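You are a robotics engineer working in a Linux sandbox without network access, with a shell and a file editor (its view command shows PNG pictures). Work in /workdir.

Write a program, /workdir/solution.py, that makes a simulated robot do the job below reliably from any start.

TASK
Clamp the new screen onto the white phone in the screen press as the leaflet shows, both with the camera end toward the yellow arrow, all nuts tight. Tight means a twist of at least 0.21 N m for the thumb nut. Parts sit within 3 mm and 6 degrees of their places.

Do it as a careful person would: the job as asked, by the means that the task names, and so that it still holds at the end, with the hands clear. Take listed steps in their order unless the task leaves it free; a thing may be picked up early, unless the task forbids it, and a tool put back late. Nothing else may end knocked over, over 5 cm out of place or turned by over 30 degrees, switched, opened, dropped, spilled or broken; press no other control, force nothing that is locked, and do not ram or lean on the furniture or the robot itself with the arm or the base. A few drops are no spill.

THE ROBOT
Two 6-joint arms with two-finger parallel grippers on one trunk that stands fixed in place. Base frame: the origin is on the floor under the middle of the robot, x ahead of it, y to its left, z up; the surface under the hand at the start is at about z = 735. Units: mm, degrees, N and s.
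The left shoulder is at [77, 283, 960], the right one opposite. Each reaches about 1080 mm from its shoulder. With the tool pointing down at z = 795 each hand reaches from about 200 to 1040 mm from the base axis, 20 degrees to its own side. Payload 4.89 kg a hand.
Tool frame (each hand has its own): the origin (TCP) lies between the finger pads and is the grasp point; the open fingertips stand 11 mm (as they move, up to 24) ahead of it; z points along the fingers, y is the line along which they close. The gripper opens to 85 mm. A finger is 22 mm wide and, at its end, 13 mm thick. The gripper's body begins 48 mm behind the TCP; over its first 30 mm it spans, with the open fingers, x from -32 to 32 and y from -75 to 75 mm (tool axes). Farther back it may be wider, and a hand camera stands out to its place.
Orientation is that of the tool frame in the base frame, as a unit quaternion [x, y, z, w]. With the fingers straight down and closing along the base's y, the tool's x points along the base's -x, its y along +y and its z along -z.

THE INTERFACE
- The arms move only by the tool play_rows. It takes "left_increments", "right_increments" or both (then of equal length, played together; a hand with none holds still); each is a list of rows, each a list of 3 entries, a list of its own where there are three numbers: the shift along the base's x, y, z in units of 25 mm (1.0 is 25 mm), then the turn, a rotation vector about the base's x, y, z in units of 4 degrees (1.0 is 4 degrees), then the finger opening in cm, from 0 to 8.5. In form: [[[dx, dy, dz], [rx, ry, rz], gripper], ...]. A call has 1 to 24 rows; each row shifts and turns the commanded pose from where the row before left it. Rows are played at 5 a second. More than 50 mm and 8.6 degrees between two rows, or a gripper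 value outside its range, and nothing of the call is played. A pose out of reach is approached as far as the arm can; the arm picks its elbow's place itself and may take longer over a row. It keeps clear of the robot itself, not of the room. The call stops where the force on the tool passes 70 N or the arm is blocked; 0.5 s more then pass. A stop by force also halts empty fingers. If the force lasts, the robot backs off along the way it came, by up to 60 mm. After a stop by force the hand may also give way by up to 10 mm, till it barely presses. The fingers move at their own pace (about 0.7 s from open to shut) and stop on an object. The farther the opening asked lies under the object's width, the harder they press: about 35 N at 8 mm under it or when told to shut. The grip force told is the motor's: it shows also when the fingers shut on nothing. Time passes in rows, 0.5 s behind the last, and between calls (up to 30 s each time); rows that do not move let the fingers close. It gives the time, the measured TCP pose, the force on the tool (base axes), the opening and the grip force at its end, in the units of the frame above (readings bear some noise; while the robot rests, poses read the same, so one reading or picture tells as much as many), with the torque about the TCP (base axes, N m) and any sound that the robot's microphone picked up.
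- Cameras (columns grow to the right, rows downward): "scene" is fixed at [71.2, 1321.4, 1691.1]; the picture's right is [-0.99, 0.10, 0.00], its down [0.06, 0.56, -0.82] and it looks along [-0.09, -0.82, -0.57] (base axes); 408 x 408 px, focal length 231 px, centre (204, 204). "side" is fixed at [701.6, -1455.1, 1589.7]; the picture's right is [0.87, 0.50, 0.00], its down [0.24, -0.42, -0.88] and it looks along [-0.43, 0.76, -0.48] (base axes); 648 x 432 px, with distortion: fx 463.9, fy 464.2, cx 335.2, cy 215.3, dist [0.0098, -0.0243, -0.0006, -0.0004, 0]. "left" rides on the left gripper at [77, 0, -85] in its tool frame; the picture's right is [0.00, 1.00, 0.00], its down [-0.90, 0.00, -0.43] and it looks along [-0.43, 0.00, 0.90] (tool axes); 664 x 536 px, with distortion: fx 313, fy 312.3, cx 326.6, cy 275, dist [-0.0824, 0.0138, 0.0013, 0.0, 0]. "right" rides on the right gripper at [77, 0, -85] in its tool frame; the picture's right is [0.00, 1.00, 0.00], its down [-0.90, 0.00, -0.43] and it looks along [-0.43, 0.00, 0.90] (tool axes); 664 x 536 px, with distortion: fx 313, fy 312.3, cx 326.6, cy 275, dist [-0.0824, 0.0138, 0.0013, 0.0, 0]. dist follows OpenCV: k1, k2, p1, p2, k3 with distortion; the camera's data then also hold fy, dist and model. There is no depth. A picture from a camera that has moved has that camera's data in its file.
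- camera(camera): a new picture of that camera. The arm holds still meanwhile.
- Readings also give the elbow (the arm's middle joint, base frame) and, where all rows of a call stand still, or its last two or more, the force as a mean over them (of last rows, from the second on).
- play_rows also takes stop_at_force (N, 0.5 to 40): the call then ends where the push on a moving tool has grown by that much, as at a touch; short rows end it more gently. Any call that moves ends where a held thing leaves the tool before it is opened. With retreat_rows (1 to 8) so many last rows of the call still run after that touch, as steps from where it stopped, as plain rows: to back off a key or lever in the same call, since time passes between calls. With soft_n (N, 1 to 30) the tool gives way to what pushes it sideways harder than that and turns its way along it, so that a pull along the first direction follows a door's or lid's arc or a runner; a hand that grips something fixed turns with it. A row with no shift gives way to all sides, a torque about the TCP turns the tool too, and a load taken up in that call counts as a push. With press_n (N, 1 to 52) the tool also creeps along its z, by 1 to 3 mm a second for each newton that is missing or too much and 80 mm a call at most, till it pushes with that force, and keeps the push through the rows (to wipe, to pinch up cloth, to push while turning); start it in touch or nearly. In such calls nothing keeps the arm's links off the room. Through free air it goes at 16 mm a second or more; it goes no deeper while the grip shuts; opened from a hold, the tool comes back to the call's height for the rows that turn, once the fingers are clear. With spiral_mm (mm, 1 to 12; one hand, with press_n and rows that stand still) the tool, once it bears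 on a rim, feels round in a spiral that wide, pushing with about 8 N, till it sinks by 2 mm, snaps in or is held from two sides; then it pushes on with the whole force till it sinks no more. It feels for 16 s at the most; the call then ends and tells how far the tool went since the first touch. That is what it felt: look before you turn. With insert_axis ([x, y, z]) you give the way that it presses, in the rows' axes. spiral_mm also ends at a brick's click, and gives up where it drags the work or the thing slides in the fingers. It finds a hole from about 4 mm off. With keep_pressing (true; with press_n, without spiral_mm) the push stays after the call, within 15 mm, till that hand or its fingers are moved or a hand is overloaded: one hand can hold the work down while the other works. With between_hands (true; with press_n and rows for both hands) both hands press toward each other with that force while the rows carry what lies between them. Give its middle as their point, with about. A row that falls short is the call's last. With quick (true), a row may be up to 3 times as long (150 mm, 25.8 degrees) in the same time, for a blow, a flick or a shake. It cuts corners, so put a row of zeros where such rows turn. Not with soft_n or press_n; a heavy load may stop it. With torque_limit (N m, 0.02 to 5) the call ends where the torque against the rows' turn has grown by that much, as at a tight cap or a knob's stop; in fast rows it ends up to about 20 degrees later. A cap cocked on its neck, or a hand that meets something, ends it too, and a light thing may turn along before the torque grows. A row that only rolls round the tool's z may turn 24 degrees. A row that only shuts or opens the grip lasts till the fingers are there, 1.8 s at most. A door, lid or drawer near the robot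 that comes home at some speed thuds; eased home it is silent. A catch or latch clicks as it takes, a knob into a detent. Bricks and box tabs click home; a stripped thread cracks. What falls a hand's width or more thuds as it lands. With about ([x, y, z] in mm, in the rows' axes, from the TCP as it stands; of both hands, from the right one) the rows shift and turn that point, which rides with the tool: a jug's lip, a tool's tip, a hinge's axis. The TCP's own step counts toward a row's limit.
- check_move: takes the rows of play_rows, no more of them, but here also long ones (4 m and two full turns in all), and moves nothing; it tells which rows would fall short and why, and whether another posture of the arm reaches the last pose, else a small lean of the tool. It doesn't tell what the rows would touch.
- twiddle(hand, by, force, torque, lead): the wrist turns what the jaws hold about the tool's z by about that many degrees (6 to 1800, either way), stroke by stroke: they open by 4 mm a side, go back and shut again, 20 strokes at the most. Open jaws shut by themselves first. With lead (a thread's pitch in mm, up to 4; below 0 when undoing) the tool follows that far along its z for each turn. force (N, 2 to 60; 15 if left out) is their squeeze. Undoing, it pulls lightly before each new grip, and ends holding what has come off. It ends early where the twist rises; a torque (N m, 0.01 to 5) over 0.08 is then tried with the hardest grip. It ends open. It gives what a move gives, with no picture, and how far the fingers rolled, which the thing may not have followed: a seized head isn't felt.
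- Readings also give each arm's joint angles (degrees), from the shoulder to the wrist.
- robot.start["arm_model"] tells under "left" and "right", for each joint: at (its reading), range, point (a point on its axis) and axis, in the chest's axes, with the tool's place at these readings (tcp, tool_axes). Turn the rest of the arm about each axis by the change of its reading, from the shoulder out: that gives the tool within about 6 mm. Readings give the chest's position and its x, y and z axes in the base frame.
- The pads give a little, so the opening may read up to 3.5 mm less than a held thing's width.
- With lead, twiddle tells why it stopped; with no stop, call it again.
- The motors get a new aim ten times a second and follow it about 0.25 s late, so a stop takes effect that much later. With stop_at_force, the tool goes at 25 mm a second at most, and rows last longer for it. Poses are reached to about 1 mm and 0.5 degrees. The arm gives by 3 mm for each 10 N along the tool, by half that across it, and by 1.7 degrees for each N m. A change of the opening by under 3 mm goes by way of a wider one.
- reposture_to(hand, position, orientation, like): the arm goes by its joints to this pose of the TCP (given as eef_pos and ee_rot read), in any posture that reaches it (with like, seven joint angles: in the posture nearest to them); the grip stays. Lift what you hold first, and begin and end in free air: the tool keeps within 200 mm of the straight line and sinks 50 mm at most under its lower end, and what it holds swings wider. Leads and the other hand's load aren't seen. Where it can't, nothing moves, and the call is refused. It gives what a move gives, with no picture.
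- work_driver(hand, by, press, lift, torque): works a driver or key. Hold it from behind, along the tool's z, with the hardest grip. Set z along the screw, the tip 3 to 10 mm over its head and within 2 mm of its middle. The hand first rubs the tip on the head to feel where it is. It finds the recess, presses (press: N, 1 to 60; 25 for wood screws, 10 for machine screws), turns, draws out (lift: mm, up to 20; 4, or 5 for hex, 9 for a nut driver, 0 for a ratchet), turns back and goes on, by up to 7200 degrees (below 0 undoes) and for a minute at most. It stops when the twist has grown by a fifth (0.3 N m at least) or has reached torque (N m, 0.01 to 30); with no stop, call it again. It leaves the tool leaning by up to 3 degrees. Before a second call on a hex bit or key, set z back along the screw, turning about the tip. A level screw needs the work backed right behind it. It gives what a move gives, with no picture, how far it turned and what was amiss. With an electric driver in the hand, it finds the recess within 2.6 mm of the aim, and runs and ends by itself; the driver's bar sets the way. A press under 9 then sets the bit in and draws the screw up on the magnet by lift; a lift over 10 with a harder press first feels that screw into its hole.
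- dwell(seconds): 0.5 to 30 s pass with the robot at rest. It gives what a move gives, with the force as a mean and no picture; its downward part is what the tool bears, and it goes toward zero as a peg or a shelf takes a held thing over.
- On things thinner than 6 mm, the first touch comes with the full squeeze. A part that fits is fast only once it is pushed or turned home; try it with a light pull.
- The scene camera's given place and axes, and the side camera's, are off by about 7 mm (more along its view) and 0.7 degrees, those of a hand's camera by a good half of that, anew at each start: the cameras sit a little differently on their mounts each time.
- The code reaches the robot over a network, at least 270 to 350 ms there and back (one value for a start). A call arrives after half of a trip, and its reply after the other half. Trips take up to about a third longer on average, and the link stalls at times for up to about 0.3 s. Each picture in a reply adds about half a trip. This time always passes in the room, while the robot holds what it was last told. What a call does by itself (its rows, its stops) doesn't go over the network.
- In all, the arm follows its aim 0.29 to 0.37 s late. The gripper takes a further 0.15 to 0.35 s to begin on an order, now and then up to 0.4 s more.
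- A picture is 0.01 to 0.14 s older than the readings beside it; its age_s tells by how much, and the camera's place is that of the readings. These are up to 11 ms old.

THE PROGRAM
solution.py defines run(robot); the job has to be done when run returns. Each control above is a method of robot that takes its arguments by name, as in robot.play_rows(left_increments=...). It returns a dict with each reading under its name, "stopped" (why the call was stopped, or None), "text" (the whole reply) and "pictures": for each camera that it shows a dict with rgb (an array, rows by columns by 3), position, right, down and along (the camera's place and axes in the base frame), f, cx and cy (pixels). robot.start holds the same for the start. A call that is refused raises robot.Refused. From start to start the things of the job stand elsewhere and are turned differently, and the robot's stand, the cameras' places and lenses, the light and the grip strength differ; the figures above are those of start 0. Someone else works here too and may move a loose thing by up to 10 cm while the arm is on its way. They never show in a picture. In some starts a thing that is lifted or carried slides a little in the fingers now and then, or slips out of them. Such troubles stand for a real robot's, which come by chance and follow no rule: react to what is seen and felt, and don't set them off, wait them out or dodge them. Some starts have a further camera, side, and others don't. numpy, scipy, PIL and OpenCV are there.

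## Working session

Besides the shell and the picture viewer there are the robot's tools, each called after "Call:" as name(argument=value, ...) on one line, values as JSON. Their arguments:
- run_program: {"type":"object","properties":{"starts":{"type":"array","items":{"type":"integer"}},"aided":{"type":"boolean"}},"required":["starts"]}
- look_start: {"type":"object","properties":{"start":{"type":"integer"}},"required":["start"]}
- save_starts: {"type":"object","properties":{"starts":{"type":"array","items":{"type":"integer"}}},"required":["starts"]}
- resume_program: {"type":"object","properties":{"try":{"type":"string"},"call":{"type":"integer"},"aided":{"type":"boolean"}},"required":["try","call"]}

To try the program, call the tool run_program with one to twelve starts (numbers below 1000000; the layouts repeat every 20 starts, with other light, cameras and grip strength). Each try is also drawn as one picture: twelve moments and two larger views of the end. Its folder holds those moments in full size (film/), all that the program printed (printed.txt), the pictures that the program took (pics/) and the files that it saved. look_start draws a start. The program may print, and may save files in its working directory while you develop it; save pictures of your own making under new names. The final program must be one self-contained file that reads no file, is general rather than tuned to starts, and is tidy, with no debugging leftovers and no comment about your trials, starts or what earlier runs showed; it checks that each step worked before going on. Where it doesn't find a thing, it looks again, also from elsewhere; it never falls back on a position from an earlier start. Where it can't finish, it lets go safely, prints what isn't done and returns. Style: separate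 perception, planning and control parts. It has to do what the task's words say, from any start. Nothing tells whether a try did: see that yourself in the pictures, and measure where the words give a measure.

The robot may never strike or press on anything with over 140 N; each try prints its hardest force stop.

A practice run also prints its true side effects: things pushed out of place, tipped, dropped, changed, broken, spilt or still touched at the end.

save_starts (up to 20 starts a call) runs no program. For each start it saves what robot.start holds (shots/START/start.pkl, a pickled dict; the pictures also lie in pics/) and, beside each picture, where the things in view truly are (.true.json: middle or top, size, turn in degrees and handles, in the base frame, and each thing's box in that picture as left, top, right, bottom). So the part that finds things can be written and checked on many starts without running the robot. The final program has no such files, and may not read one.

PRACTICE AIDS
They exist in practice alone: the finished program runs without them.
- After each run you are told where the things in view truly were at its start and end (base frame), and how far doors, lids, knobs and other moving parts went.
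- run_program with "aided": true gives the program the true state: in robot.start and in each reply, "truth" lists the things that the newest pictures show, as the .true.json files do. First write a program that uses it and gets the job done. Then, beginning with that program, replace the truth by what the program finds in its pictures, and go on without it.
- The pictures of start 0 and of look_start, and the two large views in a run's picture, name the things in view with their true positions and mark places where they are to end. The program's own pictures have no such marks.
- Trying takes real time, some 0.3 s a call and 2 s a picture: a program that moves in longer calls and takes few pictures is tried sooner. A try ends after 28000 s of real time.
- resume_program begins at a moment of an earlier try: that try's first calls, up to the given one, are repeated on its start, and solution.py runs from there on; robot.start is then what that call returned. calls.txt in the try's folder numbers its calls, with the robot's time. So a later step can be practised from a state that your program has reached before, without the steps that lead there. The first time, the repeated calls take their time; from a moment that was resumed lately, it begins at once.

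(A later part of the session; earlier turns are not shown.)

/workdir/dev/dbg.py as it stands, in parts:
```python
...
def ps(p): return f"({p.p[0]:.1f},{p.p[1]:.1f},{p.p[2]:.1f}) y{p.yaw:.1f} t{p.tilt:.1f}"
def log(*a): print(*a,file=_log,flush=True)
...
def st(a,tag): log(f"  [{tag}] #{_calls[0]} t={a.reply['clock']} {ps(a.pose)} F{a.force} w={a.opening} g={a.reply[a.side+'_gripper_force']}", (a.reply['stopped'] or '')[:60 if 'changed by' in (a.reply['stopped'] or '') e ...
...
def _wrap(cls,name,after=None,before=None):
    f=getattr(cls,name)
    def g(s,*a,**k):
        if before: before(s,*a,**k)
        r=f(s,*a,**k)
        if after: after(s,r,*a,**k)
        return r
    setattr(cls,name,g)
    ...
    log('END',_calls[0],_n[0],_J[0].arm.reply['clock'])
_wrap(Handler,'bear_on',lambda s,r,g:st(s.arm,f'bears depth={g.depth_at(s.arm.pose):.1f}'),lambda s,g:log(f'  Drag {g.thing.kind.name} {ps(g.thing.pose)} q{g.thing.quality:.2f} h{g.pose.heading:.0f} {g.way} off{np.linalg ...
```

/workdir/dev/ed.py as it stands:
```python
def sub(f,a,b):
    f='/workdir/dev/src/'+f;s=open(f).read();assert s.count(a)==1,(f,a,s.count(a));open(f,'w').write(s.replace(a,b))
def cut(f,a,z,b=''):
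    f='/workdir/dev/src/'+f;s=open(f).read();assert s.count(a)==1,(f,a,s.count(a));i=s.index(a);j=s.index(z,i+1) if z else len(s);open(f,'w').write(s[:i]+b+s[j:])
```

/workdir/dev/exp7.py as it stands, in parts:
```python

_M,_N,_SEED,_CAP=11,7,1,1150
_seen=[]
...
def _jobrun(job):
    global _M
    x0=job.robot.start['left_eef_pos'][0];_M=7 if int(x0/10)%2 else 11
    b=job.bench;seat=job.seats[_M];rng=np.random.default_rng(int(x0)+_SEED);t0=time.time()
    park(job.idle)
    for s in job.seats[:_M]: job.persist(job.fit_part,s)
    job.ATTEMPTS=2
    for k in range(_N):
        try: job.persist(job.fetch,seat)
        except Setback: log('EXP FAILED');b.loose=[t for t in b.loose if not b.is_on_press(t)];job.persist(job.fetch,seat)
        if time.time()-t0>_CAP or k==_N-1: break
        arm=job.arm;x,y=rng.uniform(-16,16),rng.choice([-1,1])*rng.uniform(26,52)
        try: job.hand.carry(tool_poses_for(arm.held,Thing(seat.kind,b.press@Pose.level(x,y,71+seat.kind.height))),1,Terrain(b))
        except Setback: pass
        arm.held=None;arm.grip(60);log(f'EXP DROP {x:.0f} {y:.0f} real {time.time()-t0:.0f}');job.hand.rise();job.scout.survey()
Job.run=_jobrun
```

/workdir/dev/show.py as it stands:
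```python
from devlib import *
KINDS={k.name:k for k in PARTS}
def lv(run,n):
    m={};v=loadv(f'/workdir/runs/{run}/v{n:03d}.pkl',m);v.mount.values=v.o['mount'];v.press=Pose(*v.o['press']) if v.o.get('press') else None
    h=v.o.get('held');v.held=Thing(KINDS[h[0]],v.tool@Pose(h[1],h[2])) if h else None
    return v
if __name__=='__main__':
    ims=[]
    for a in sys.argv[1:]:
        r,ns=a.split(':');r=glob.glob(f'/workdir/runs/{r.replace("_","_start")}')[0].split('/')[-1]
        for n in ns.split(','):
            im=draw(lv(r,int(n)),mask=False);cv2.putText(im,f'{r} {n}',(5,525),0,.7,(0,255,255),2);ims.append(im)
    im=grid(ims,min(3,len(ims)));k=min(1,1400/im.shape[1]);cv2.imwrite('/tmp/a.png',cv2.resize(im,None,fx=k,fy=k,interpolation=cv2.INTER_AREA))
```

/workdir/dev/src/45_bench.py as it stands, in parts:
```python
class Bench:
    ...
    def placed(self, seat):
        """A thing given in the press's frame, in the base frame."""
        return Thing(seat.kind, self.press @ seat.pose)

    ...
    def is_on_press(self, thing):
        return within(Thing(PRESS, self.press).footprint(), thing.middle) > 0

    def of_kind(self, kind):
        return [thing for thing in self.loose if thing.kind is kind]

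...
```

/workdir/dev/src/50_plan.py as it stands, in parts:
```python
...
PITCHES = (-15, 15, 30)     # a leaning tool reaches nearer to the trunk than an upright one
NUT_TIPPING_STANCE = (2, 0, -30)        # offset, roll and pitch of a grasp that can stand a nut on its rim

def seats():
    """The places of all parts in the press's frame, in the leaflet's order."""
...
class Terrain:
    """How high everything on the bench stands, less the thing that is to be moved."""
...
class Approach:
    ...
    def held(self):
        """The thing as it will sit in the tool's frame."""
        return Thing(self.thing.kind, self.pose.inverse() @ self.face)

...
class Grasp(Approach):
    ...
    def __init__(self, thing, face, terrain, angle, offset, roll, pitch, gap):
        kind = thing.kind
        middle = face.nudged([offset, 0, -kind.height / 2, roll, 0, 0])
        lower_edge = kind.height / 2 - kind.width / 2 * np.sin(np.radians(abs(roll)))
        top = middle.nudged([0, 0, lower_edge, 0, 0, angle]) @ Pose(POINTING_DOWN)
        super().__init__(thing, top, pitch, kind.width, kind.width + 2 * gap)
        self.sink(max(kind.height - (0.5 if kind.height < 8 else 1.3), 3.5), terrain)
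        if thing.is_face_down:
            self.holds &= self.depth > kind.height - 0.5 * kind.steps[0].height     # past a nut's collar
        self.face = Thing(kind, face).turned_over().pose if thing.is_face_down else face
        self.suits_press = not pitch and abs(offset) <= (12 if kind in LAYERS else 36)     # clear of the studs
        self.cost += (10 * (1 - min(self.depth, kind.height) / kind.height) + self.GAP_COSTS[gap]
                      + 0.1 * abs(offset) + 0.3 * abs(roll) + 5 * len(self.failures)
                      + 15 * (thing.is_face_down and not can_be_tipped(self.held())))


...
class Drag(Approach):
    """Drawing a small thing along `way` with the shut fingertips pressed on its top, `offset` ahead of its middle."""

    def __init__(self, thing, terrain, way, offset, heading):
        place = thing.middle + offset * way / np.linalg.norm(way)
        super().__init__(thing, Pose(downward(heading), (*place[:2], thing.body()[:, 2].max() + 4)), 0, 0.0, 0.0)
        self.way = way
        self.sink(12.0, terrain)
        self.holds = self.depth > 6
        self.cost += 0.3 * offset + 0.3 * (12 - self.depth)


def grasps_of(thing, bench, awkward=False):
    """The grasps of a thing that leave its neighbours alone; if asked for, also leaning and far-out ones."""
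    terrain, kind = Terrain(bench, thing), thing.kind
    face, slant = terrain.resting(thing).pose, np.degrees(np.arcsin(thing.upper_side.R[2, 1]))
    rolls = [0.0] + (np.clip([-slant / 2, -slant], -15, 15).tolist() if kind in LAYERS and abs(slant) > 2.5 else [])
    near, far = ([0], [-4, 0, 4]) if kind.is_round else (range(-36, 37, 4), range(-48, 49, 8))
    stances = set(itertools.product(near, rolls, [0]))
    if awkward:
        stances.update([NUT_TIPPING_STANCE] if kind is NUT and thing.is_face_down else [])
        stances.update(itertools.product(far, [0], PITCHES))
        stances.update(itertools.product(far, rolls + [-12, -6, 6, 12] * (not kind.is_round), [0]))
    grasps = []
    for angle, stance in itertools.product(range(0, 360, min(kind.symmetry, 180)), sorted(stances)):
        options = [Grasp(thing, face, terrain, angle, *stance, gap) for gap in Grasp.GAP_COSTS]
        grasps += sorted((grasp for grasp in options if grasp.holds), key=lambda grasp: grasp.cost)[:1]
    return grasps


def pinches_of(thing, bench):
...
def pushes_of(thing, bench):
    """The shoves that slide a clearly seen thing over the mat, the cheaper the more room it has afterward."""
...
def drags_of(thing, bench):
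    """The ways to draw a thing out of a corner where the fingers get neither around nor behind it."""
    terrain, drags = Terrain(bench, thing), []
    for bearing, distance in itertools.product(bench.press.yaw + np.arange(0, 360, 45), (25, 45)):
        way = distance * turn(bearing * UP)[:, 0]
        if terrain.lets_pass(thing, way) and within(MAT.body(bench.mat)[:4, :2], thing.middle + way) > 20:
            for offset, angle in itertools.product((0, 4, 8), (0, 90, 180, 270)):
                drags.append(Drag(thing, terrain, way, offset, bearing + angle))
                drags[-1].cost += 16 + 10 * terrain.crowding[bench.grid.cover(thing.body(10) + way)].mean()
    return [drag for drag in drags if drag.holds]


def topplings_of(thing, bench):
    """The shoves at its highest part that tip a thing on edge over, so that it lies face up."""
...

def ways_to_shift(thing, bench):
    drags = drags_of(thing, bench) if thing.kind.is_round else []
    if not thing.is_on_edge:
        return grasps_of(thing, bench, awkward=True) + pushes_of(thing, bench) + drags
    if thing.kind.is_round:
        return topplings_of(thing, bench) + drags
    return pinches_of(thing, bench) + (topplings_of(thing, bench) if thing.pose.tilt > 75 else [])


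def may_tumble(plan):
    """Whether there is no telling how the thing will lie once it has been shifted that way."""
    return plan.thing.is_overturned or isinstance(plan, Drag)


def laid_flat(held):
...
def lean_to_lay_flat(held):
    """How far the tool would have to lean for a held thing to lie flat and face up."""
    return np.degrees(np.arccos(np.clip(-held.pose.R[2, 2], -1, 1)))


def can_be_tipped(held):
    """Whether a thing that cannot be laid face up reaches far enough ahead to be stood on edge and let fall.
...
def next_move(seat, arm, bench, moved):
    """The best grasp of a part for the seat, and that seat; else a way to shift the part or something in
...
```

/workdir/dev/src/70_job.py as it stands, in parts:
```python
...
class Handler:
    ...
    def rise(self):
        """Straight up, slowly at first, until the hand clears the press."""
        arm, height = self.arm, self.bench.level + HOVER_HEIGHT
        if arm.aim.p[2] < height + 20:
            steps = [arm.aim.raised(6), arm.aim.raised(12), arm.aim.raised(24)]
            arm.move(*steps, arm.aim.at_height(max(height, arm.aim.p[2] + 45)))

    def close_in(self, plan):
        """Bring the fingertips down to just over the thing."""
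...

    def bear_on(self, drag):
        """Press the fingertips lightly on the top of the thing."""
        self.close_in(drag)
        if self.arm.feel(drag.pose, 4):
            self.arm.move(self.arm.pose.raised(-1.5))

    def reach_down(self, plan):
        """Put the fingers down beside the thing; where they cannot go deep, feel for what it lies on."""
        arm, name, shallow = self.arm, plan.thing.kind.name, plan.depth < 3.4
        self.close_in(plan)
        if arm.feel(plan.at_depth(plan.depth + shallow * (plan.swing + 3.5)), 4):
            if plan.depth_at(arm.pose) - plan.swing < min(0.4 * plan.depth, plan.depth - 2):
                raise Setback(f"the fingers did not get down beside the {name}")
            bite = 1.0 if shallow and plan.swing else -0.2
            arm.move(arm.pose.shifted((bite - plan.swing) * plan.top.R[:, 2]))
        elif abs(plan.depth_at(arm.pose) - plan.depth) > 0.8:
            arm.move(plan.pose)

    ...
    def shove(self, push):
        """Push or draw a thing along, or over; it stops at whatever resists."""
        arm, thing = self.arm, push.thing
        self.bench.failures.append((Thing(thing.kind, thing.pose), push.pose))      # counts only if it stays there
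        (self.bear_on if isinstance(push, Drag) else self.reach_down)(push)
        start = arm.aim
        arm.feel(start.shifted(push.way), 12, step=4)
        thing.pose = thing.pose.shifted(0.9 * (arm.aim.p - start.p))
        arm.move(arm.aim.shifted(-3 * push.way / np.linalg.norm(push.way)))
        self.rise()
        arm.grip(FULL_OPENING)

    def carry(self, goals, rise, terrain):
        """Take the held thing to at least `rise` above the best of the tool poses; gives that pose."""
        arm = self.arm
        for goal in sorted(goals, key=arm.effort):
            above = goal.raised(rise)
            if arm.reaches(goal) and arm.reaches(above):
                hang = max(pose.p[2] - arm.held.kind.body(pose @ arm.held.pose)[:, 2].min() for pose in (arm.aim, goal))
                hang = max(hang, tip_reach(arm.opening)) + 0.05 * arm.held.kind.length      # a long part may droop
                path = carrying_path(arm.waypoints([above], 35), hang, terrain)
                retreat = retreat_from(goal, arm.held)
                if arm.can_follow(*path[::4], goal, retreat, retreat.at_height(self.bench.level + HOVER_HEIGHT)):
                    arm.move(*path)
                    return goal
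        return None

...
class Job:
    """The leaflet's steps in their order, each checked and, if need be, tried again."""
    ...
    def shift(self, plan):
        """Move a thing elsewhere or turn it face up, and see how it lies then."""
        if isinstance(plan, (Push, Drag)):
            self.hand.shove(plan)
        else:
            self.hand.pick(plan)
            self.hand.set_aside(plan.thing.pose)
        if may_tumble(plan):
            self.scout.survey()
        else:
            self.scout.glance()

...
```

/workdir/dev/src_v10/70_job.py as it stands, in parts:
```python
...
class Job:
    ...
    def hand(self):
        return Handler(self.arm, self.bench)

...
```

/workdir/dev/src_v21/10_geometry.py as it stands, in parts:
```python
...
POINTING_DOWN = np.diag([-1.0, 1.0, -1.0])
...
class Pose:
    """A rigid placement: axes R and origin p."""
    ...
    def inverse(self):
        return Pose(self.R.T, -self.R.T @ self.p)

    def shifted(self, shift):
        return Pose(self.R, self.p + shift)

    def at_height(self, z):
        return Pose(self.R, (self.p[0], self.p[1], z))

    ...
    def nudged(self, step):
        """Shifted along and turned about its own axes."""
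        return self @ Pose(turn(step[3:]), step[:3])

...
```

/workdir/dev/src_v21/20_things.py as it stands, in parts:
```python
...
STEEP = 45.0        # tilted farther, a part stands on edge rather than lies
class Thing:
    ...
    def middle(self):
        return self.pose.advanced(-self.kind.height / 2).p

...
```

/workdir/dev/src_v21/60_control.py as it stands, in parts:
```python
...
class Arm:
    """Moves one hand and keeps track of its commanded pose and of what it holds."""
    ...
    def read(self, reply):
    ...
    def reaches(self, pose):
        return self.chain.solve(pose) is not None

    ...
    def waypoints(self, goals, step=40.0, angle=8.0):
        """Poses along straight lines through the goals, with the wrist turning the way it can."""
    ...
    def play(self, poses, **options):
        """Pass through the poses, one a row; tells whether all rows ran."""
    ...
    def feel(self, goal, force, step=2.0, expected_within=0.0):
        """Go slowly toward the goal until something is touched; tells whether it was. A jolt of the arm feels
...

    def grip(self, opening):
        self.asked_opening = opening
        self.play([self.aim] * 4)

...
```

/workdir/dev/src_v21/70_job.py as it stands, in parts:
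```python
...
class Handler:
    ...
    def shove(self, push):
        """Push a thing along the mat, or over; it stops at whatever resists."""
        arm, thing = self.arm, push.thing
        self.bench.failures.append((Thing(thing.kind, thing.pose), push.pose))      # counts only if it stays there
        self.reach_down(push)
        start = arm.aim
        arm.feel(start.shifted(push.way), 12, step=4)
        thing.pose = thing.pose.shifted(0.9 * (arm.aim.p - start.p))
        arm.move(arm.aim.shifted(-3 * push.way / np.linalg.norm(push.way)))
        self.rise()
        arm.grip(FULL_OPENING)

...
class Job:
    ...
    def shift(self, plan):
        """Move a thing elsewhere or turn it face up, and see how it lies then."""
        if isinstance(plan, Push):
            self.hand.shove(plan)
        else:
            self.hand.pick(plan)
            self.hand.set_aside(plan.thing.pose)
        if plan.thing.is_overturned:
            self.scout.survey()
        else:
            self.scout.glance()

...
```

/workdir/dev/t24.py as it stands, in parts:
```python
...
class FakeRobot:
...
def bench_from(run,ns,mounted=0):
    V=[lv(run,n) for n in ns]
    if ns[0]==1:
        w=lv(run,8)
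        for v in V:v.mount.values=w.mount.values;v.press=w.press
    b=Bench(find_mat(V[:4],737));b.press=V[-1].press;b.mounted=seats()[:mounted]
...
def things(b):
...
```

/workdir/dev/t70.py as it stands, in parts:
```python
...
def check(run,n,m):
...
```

```bash
cd /workdir/dev; grep -n "survey" ../runs/031_start16/log.txt | cut -c1-60 | head -12; python show.py 031_16:72,73,74 031_13:54,55,56 2>&1 | tail -1
```

```text
4:  survey right pic7 press (370.0,-36.2,751.0) y4.5 t0.0 mo
90:  survey right pic43 press (369.9,-36.2,751.0) y4.5 t0.0 
101:  survey right pic51 press (370.0,-36.3,751.0) y4.4 t0.0
112:  survey right pic59 press (370.0,-36.2,751.0) y4.5 t0.0
123:  survey right pic67 press (369.8,-36.2,751.0) y4.5 t0.0
135:  survey right pic75 press (370.1,-36.3,751.0) y4.4 t0.0
146:  survey right pic83 press (370.0,-36.3,751.0) y4.5 t0.0
158:  survey right pic91 press (369.9,-36.3,751.0) y4.5 t0.0
169:  survey right pic99 press (370.0,-36.3,751.0) y4.5 t0.0
180:  survey right pic107 press (370.0,-36.3,751.0) y4.5 t0.
191:  survey right pic115 press (369.8,-36.3,751.0) y4.5 t0.
198:  survey right pic122 press (370.0,-36.2,751.0) y4.5 t0.
```

```bash
cd /workdir/dev; python - <<'E'
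from ed import *
sub('50_plan.py','''([0], [-4, 0, 4])''','''([0], [-7, -4, 0, 4, 7])''')
cut('50_plan.py','''def ways_to_shift(thing''','''def may_tumble(plan''','''def ways_to_shift(thing, bench):
    is_round, tilt, ways = thing.kind.is_round, thing.pose.tilt, []
    if tilt <= (65 if is_round else STEEP):
        ways += grasps_of(thing, bench, awkward=True) + pushes_of(thing, bench)
    if thing.is_on_edge and not is_round:
        ways += pinches_of(thing, bench)
    if thing.is_on_edge and (is_round or tilt > 75):
        ways += topplings_of(thing, bench)
    if is_round and bench.is_on_press(thing):
        ways += drags_of(thing, bench)
    return ways


''')
sub('50_plan.py','''    """The ways to draw a thing out of a corner where the fingers get neither around nor behind it."""
    terrain, drags = Terrain(bench, thing), []
    for bearing, distance in itertools.product(bench.press.yaw + np.arange(0, 360, 45), (25, 45)):''','''    """The ways to draw a thing off the press, where the fingers may get neither around nor behind it."""
    terrain, drags = Terrain(bench, thing), []
    for bearing, distance in itertools.product(bench.press.yaw + np.arange(0, 360, 45), (35, 60)):''')
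sub('50_plan.py','''self.cost += 0.3 * offset + 0.3 * (12 - self.depth)''','''self.cost += 0.6 * offset + 0.2 * (12 - self.depth)''')
sub('50_plan.py','''    """Drawing a small thing along `way` with the shut fingertips pressed on its top, `offset` ahead of its middle."""''','''    """Drawing a small thing along `way` with the shut fingertips pressed on its top, `offset` ahead of its middle."""''')
cut('70_job.py','''    def bear_on(self''','''    def reach_down(self''','')
sub('70_job.py','''        """Push or draw a thing along, or over; it stops at whatever resists."""''','''        """Push a thing along the mat, or over; it stops at whatever resists."""''')
sub('70_job.py','''        (self.bear_on if isinstance(push, Drag) else self.reach_down)(push)
''','''        self.reach_down(push)
''')
sub('70_job.py','''    def carry(self, goals''','''    def draw_out(self, drag):
        """Press the fingertips lightly on a thing and take it along."""
        arm = self.arm
        self.bench.failures.append((drag.thing, drag.pose))
        self.close_in(drag)
        arm.feel(drag.pose, 4)
        arm.wipe(drag.way, 6)
        self.rise()

    def carry(self, goals''')
sub('70_job.py','''        if isinstance(plan, (Push, Drag)):
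            self.hand.shove(plan)
''','''        if isinstance(plan, Push):
            self.hand.shove(plan)
        elif isinstance(plan, Drag):
            self.hand.draw_out(plan)
''')
sub('60_control.py','''    def grip(self, opening):''','''    def wipe(self, way, force):
        """Go along a way while pressing down on whatever is under the fingertips."""
        self.play(self.waypoints([self.aim, self.aim, self.aim.shifted(way)], 3), press_n=force)
        self.aim = self.pose

    def grip(self, opening):''')
s=open('dbg.py').read();i=s.index("_wrap(Handler,'bear_on'")
s=s[:i]+"""_wrap(Handler,'draw_out',before=lambda s,g:log(f'  Drag {g.thing.kind.name} {ps(g.thing.pose)} q{g.thing.quality:.2f} h{g.pose.heading:.0f} {g.way} off{np.linalg.norm((g.top.p-g.thing.middle)[:2]):.0f} depth{g.depth:.1f} cost{g.cost:.1f}'))
_wrap(Arm,'wipe',lambda s,r,w,f:st(s,'wiped'),lambda s,w,f:st(s,'bears'))
"""
open('dbg.py','w').write(s)
E
cat > t72.py <<'E'
from t70 import *
def gs(g): return f'{type(g).__name__} {g.thing.kind.name} h{g.pose.heading:.0f} {g.way} {g.held().middle} tilt{g.pose.tilt:.0f} d{g.depth:.1f} c{g.cost:.1f}'
for run,n,m in eval(sys.argv[1]):
    print(run,n);b=check(run,n,m);arm=Arm(FakeRobot(int(run.split('start')[1])),list(b.views[0].o['pictures'])[0]);arm.aim=arm.aim.at_height(860)
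    t0=time.time();g,s=next_move(b.placed(seats()[m]),arm,b,[]);print('  ->',g and gs(g),bool(s),time.time()-t0)
    for t in b.of_kind(seats()[m].kind):
      if np.linalg.norm(t.middle-b.press.p)<95:
        print('   thing',ps(b.press.inverse()@t.pose),t.quality)
        for g in sorted(ways_to_shift(t,b),key=lambda g:g.cost)[:4]:print('      ',gs(g),arm.reaches(g.pose))
E
grep -n "survey" ../runs/031_start13/log.txt | cut -c1-40 | tr '\n' ' '; python t72.py "[('031_start16',67,7),('031_start16',75,7),('031_start16',122,7)]"
```

```text
3:  survey right pic7 press (389.5,-41.4 72:  survey right pic36 press (389.5,-41 139:  survey right pic62 press (389.5,-4 150:  survey right pic70 press (389.5,-4 160:  survey right pic78 press (389.5,-4 171:  survey right pic86 press (389.5,-4 183:  survey right pic94 press (389.5,-4 193:  survey right pic102 press (389.5,- 206:  survey right pic111 press (389.4,- 217:  survey right pic119 press (389.5,- 236:  survey right pic129 press (389.5,- 247:  survey right pic137 press (389.5,- 258:  survey right pic145 press (389.5,- 268:  survey right pic153 press (389.5,- 276:  survey right pic161 press (389.5,- 286:  survey right pic169 press (389.5,- 031_start16 67
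     now buffer (-63.5,-26.9,11.7) yaw 92.6 tilt 89.5 False q0.01 -> None
  -> None False 5.738103151321411
   thing (-25.1,73.9,-1.9) yaw -4.4 tilt 0.9 0.7947019867549668
031_start16 75
     now buffer (-24.6,71.6,-4.6) yaw 6.5 tilt 86.7 True q0.49 -> ('(338.8,45.1,747.1) yaw 10.9 tilt 86.7', np.False_, 0.6)
     now buffer (-64.1,23.6,15.7) yaw 79.7 tilt 73.5 True q0.01 -> None
  -> None False 0.09987282752990723
   thing (-25.0,83.6,-3.9) yaw 6.5 tilt 86.7 0.6
031_start16 122
     now buffer (-17.0,83.5,-4.5) yaw -176.0 tilt 88.2 True q0.61 -> ('(348.3,33.9,746.9) yaw -171.6 tilt 88.2', np.False_, 0.6)
     now buffer (-65.3,23.0,10.5) yaw 85.6 tilt 75.8 True q0.03 -> None
  -> None False 0.1578812599182129
   thing (-16.2,71.5,-4.1) yaw -176.0 tilt 88.2 0.6
```

```bash
cd /workdir/dev; cat > t74.py <<'E'
from t70 import *
import devlib
b,V=bench_from('031_start13',range(155,162),11);things(b)
def gs(g): return f'{type(g).__name__} h{g.pose.heading:.0f} {g.held().middle} tilt{g.pose.tilt:.0f} d{g.depth:.1f} c{g.cost:.1f} tip{can_be_tipped(g.held())} lean{lean_to_lay_flat(g.held()):.0f}'
for t in b.loose:
    if t.is_face_down:
      for off in (-2,0,2,4):
        devlib.NUT_TIPPING_STANCE=(off,0,-30)
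        G=[g for g in grasps_of(t,b,True) if can_be_tipped(g.held())];print(off,len(G),[gs(g) for g in sorted(G,key=lambda g:g.cost)[:3]])
      break
E
python t74.py; python - <<'E'
from ed import *
sub('50_plan.py','''        middle = face.nudged([offset, 0, -kind.height / 2, roll, 0, 0])
        lower_edge = kind.height / 2 - kind.width / 2 * np.sin(np.radians(abs(roll)))
        top = middle.nudged([0, 0, lower_edge, 0, 0, angle]) @ Pose(POINTING_DOWN)''','''        middle = face.nudged([0, 0, -kind.height / 2, roll, 0, 0])
        lower_edge = kind.height / 2 - kind.width / 2 * np.sin(np.radians(abs(roll)))
        top = middle.nudged([0, 0, lower_edge, 0, 0, angle]) @ Pose(POINTING_DOWN, (offset, 0, 0))''')
E
python t74.py;python t72.py "[('031_start16',67,7),('031_start13',86,11),('031_start13',129,11),('031_start13',169,11)]"
```

```text
   thumb nut (371.6,-230.7,750.7) yaw 14.2 tilt 0.1 q1.00
   thumb nut (401.4,59.7,736.7) yaw -0.3 tilt 0.3 q0.75
   thumb nut (452.1,41.3,736.7) yaw 4.5 tilt 0.8 q0.75
-2 3 ['Grasp h-108 [ 5.94  1.9  19.14] tilt30 d12.2 c6.0 tipTrue lean150', 'Grasp h-72 [ 4.86  1.9  19.76] tilt30 d12.2 c6.0 tipTrue lean150', 'Grasp h-144 [ 6.8   1.18 18.64] tilt30 d12.2 c6.6 tipTrue lean150']
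0 3 ['Grasp h-108 [ 5.4  -0.   19.45] tilt30 d12.2 c5.8 tipTrue lean150', 'Grasp h-72 [ 5.4   0.   19.45] tilt30 d12.2 c5.8 tipTrue lean150', 'Grasp h-144 [ 5.4  -0.   19.45] tilt30 d12.2 c6.4 tipTrue lean150']
2 3 ['Grasp h-108 [ 4.86 -1.9  19.76] tilt30 d12.2 c6.0 tipTrue lean150', 'Grasp h-72 [ 5.94 -1.9  19.14] tilt30 d12.2 c6.0 tipTrue lean150', 'Grasp h-144 [ 4.   -1.18 20.26] tilt30 d12.2 c6.6 tipTrue lean150']
4 3 ['Grasp h-72 [ 6.47 -3.8  18.83] tilt30 d12.2 c6.2 tipTrue lean150', 'Grasp h-144 [ 2.6  -2.35 21.07] tilt30 d12.2 c6.8 tipTrue lean150', 'Grasp h-108 [ 4.33 -3.8  20.07] tilt30 d12.2 c7.7 tipTrue lean150']
   thumb nut (371.6,-230.7,750.7) yaw 14.2 tilt 0.1 q1.00
   thumb nut (401.4,59.7,736.7) yaw -0.3 tilt 0.3 q0.75
   thumb nut (452.1,41.3,736.7) yaw 4.5 tilt 0.8 q0.75
-2 3 ['Grasp h-144 [ 3.67 -0.   20.45] tilt30 d12.2 c6.0 tipTrue lean150', 'Grasp h-108 [ 3.67 -0.   20.45] tilt30 d12.2 c6.0 tipTrue lean150', 'Grasp h-72 [ 3.67  0.   20.45] tilt30 d12.2 c6.0 tipTrue lean150']
0 3 ['Grasp h-108 [ 5.4  -0.   19.45] tilt30 d12.2 c5.8 tipTrue lean150', 'Grasp h-72 [ 5.4   0.   19.45] tilt30 d12.2 c5.8 tipTrue lean150', 'Grasp h-144 [ 5.4  -0.   19.45] tilt30 d12.2 c6.4 tipTrue lean150']
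2 3 ['Grasp h-108 [ 7.13 -0.   18.45] tilt30 d12.2 c6.0 tipTrue lean150', 'Grasp h-72 [ 7.13  0.   18.45] tilt30 d12.2 c6.0 tipTrue lean150', 'Grasp h-144 [ 7.13  0.   18.45] tilt30 d12.2 c7.2 tipTrue lean150']
4 3 ['Grasp h-108 [ 8.86 -0.   17.45] tilt30 d12.2 c6.2 tipTrue lean150', 'Grasp h-72 [ 8.86  0.   17.45] tilt30 d12.2 c6.2 tipTrue lean150', 'Grasp h-144 [ 9.82 -0.   19.1 ] tilt30 d10.3 c8.5 tipTrue lean150']
031_start16 67
     now buffer (-63.5,-26.9,11.7) yaw 92.6 tilt 89.5 False q0.01 -> None
  -> Grasp buffer h90 [0. 0. 0.] [ 7.   -0.   19.64] tilt0 d10.7 c5.0 False 7.205377578735352
   thing (-25.1,73.9,-1.9) yaw -4.4 tilt 0.9 0.7947019867549668
       Grasp buffer h90 [0. 0. 0.] [ 7.   -0.   19.64] tilt0 d10.7 c5.0 True
       Grasp buffer h-90 [0. 0. 0.] [-7.    0.   19.64] tilt0 d10.7 c5.0 True
       Grasp buffer h105 [0. 0. 0.] [ 7.    0.   19.64] tilt0 d10.7 c6.5 True
       Grasp buffer h-75 [0. 0. 0.] [-7.    0.   19.64] tilt0 d10.7 c6.5 True
031_start13 86
     now thumb nut (5.2,79.1,1.6) yaw -78.3 tilt 24.5 False q0.76 -> ('(396.0,37.1,751.4) yaw -63.2 tilt 36.3', np.False_, np.float64(0.73))
     now thumb nut (3.5,43.1,15.9) yaw 94.1 tilt 21.2 False q0.50 -> ('(394.1,2.5,764.2) yaw 94.9 tilt 0.9', np.False_, np.float64(0.88))
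  -> Grasp thumb nut h76 [0. 0. 0.] [ 8.22 -0.   24.78] tilt22 d6.1 c9.1 False 6.206465721130371
   thing (4.5,78.5,0.7) yaw -61.8 tilt 36.3 0.7333333333333333
       Grasp thumb nut h76 [0. 0. 0.] [ 8.22 -0.   24.78] tilt22 d6.1 c9.1 True
       Grasp thumb nut h-104 [0. 0. 0.] [-8.22  0.   24.78] tilt22 d6.1 c9.1 True
       Grasp thumb nut h68 [0. 0. 0.] [-1.38 -0.   26.3 ] tilt51 d6.4 c9.3 True
       Grasp thumb nut h-70 [0. 0. 0.] [-4.02  0.   25.06] tilt13 d8.0 c9.5 True
   thing (3.5,43.9,13.5) yaw 96.3 tilt 0.9 0.8805555555555555
       Drag thumb nut h179 [ 1.52 59.98  0.  ] [-0.    4.   26.68] tilt0 d8.8 c22.5 True
       Drag thumb nut h-1 [ 1.52 59.98  0.  ] [ 0.   -4.   26.68] tilt0 d8.8 c22.5 True
       Drag thumb nut h179 [ 1.52 59.98  0.  ] [ 0.    8.   26.68] tilt0 d8.8 c22.5 True
       Drag thumb nut h-1 [ 1.52 59.98  0.  ] [-0.   -8.   26.68] tilt0 d8.8 c22.5 True
031_start13 129
     now thumb nut (8.4,81.0,2.4) yaw -109.0 tilt 59.3 False q0.67 -> ('(400.0,39.3,753.0) yaw -110.4 tilt 59.3', np.False_, 0.6)
  -> Grasp thumb nut h24 [0. 0. 0.] [ 0.    0.   18.25] tilt0 d12.7 c0.9 True 0.39700746536254883
   thing (8.4,81.0,2.4) yaw -109.0 tilt 59.3 0.6
       Grasp thumb nut h70 [0. 0. 0.] [-4.   -0.   18.25] tilt59 d12.7 c7.5 True
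       Grasp thumb nut h70 [0. 0. 0.] [-7.    0.   18.25] tilt59 d12.7 c7.8 True
       Grasp thumb nut h151 [0. 0. 0.] [-13.49   0.    17.4 ] tilt73 d11.9 c8.0 True
       Grasp thumb nut h57 [0. 0. 0.] [-6.52 -0.   18.45] tilt74 d12.7 c8.2 True
031_start13 169
     now thumb nut (-7.6,80.4,1.8) yaw -94.6 tilt 49.3 False q0.72 -> ('(383.1,39.1,753.2) yaw -117.7 tilt 53.9', np.False_, np.float64(0.78))
  -> Grasp thumb nut h13 [0. 0. 0.] [ 0.    0.   18.25] tilt0 d12.7 c0.9 True 0.16020774841308594
   thing (-8.5,80.3,2.6) yaw -116.2 tilt 53.9 0.7756453736583809
       Grasp thumb nut h62 [0. 0. 0.] [-7.    0.   18.94] tilt54 d12.0 c4.8 True
       Grasp thumb nut h50 [0. 0. 0.] [-6.56  0.   18.59] tilt68 d12.6 c5.1 True
       Grasp thumb nut h62 [0. 0. 0.] [-4.    0.   21.11] tilt54 d9.8 c5.2 True
       Grasp thumb nut h50 [0. 0. 0.] [-10.46   0.    17.68] tilt68 d12.4 c5.4 True
```

```bash
cd /workdir/dev; python - <<'E'
from ed import *
sub('50_plan.py','''NUT_TIPPING_STANCE = (2, 0, -30) ''','''NUT_TIPPING_STANCE = (0, 0, -30) ''')
sub('50_plan.py','''                      + 0.1 * abs(offset) + 0.3 * abs(roll) + 5 * len(self.failures)
''','''                      + 0.1 * abs(offset) + 0.3 * abs(roll) + 0.5 * max(0.0, self.pose.tilt - STEEP)
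                      + 5 * len(self.failures)
''')
s=open('exp7.py').read()
s=s.replace("_M=7 if int(x0/10)%2 else 11","_M=11").replace("Job.run=_jobrun","""_plain=Job.run
Job.run=lambda job:(_jobrun if min(abs(job.robot.start['left_eef_pos'][0]-x) for x in (522.9,583.7))<.3 else _plain)(job)""").replace("11,7,1,1150","11,7,2,1300")
open('exp7.py','w').write(s)
E
python t72.py "[('031_start13',129,11),('031_start13',169,11)]"; bash build.sh dbg.py exp7.py
```

```text
031_start13 129
     now thumb nut (8.4,81.0,2.4) yaw -109.0 tilt 59.3 False q0.67 -> ('(400.0,39.3,753.0) yaw -110.4 tilt 59.3', np.False_, 0.6)
  -> Grasp thumb nut h24 [0. 0. 0.] [ 0.    0.   18.25] tilt0 d12.7 c0.9 True 0.453155517578125
   thing (8.4,81.0,2.4) yaw -109.0 tilt 59.3 0.6
       Grasp thumb nut h-105 [0. 0. 0.] [ 0.02  0.   21.05] tilt45 d11.9 c9.1 True
       Grasp thumb nut h75 [0. 0. 0.] [-0.02  0.   21.05] tilt45 d11.9 c9.1 True
       Grasp thumb nut h-105 [0. 0. 0.] [-3.6  0.  23. ] tilt45 d9.1 c9.2 True
       Grasp thumb nut h75 [0. 0. 0.] [ 3.6 -0.  23. ] tilt45 d9.1 c9.2 True
031_start13 169
     now thumb nut (-7.6,80.4,1.8) yaw -94.6 tilt 49.3 False q0.72 -> ('(383.1,39.1,753.2) yaw -117.7 tilt 53.9', np.False_, np.float64(0.78))
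  -> Grasp thumb nut h13 [0. 0. 0.] [ 0.    0.   18.25] tilt0 d12.7 c0.9 True 0.23145079612731934
   thing (-8.5,80.3,2.6) yaw -116.2 tilt 53.9 0.7756453736583809
       Grasp thumb nut h-111 [0. 0. 0.] [-0.62 -0.   23.46] tilt40 d9.4 c7.1 True
       Grasp thumb nut h69 [0. 0. 0.] [ 0.62  0.   23.46] tilt40 d9.4 c7.1 True
       Grasp thumb nut h-111 [0. 0. 0.] [-4.12  0.   24.92] tilt40 d7.1 c8.0 True
       Grasp thumb nut h69 [0. 0. 0.] [ 4.12  0.   24.92] tilt40 d7.1 c8.0 True
```

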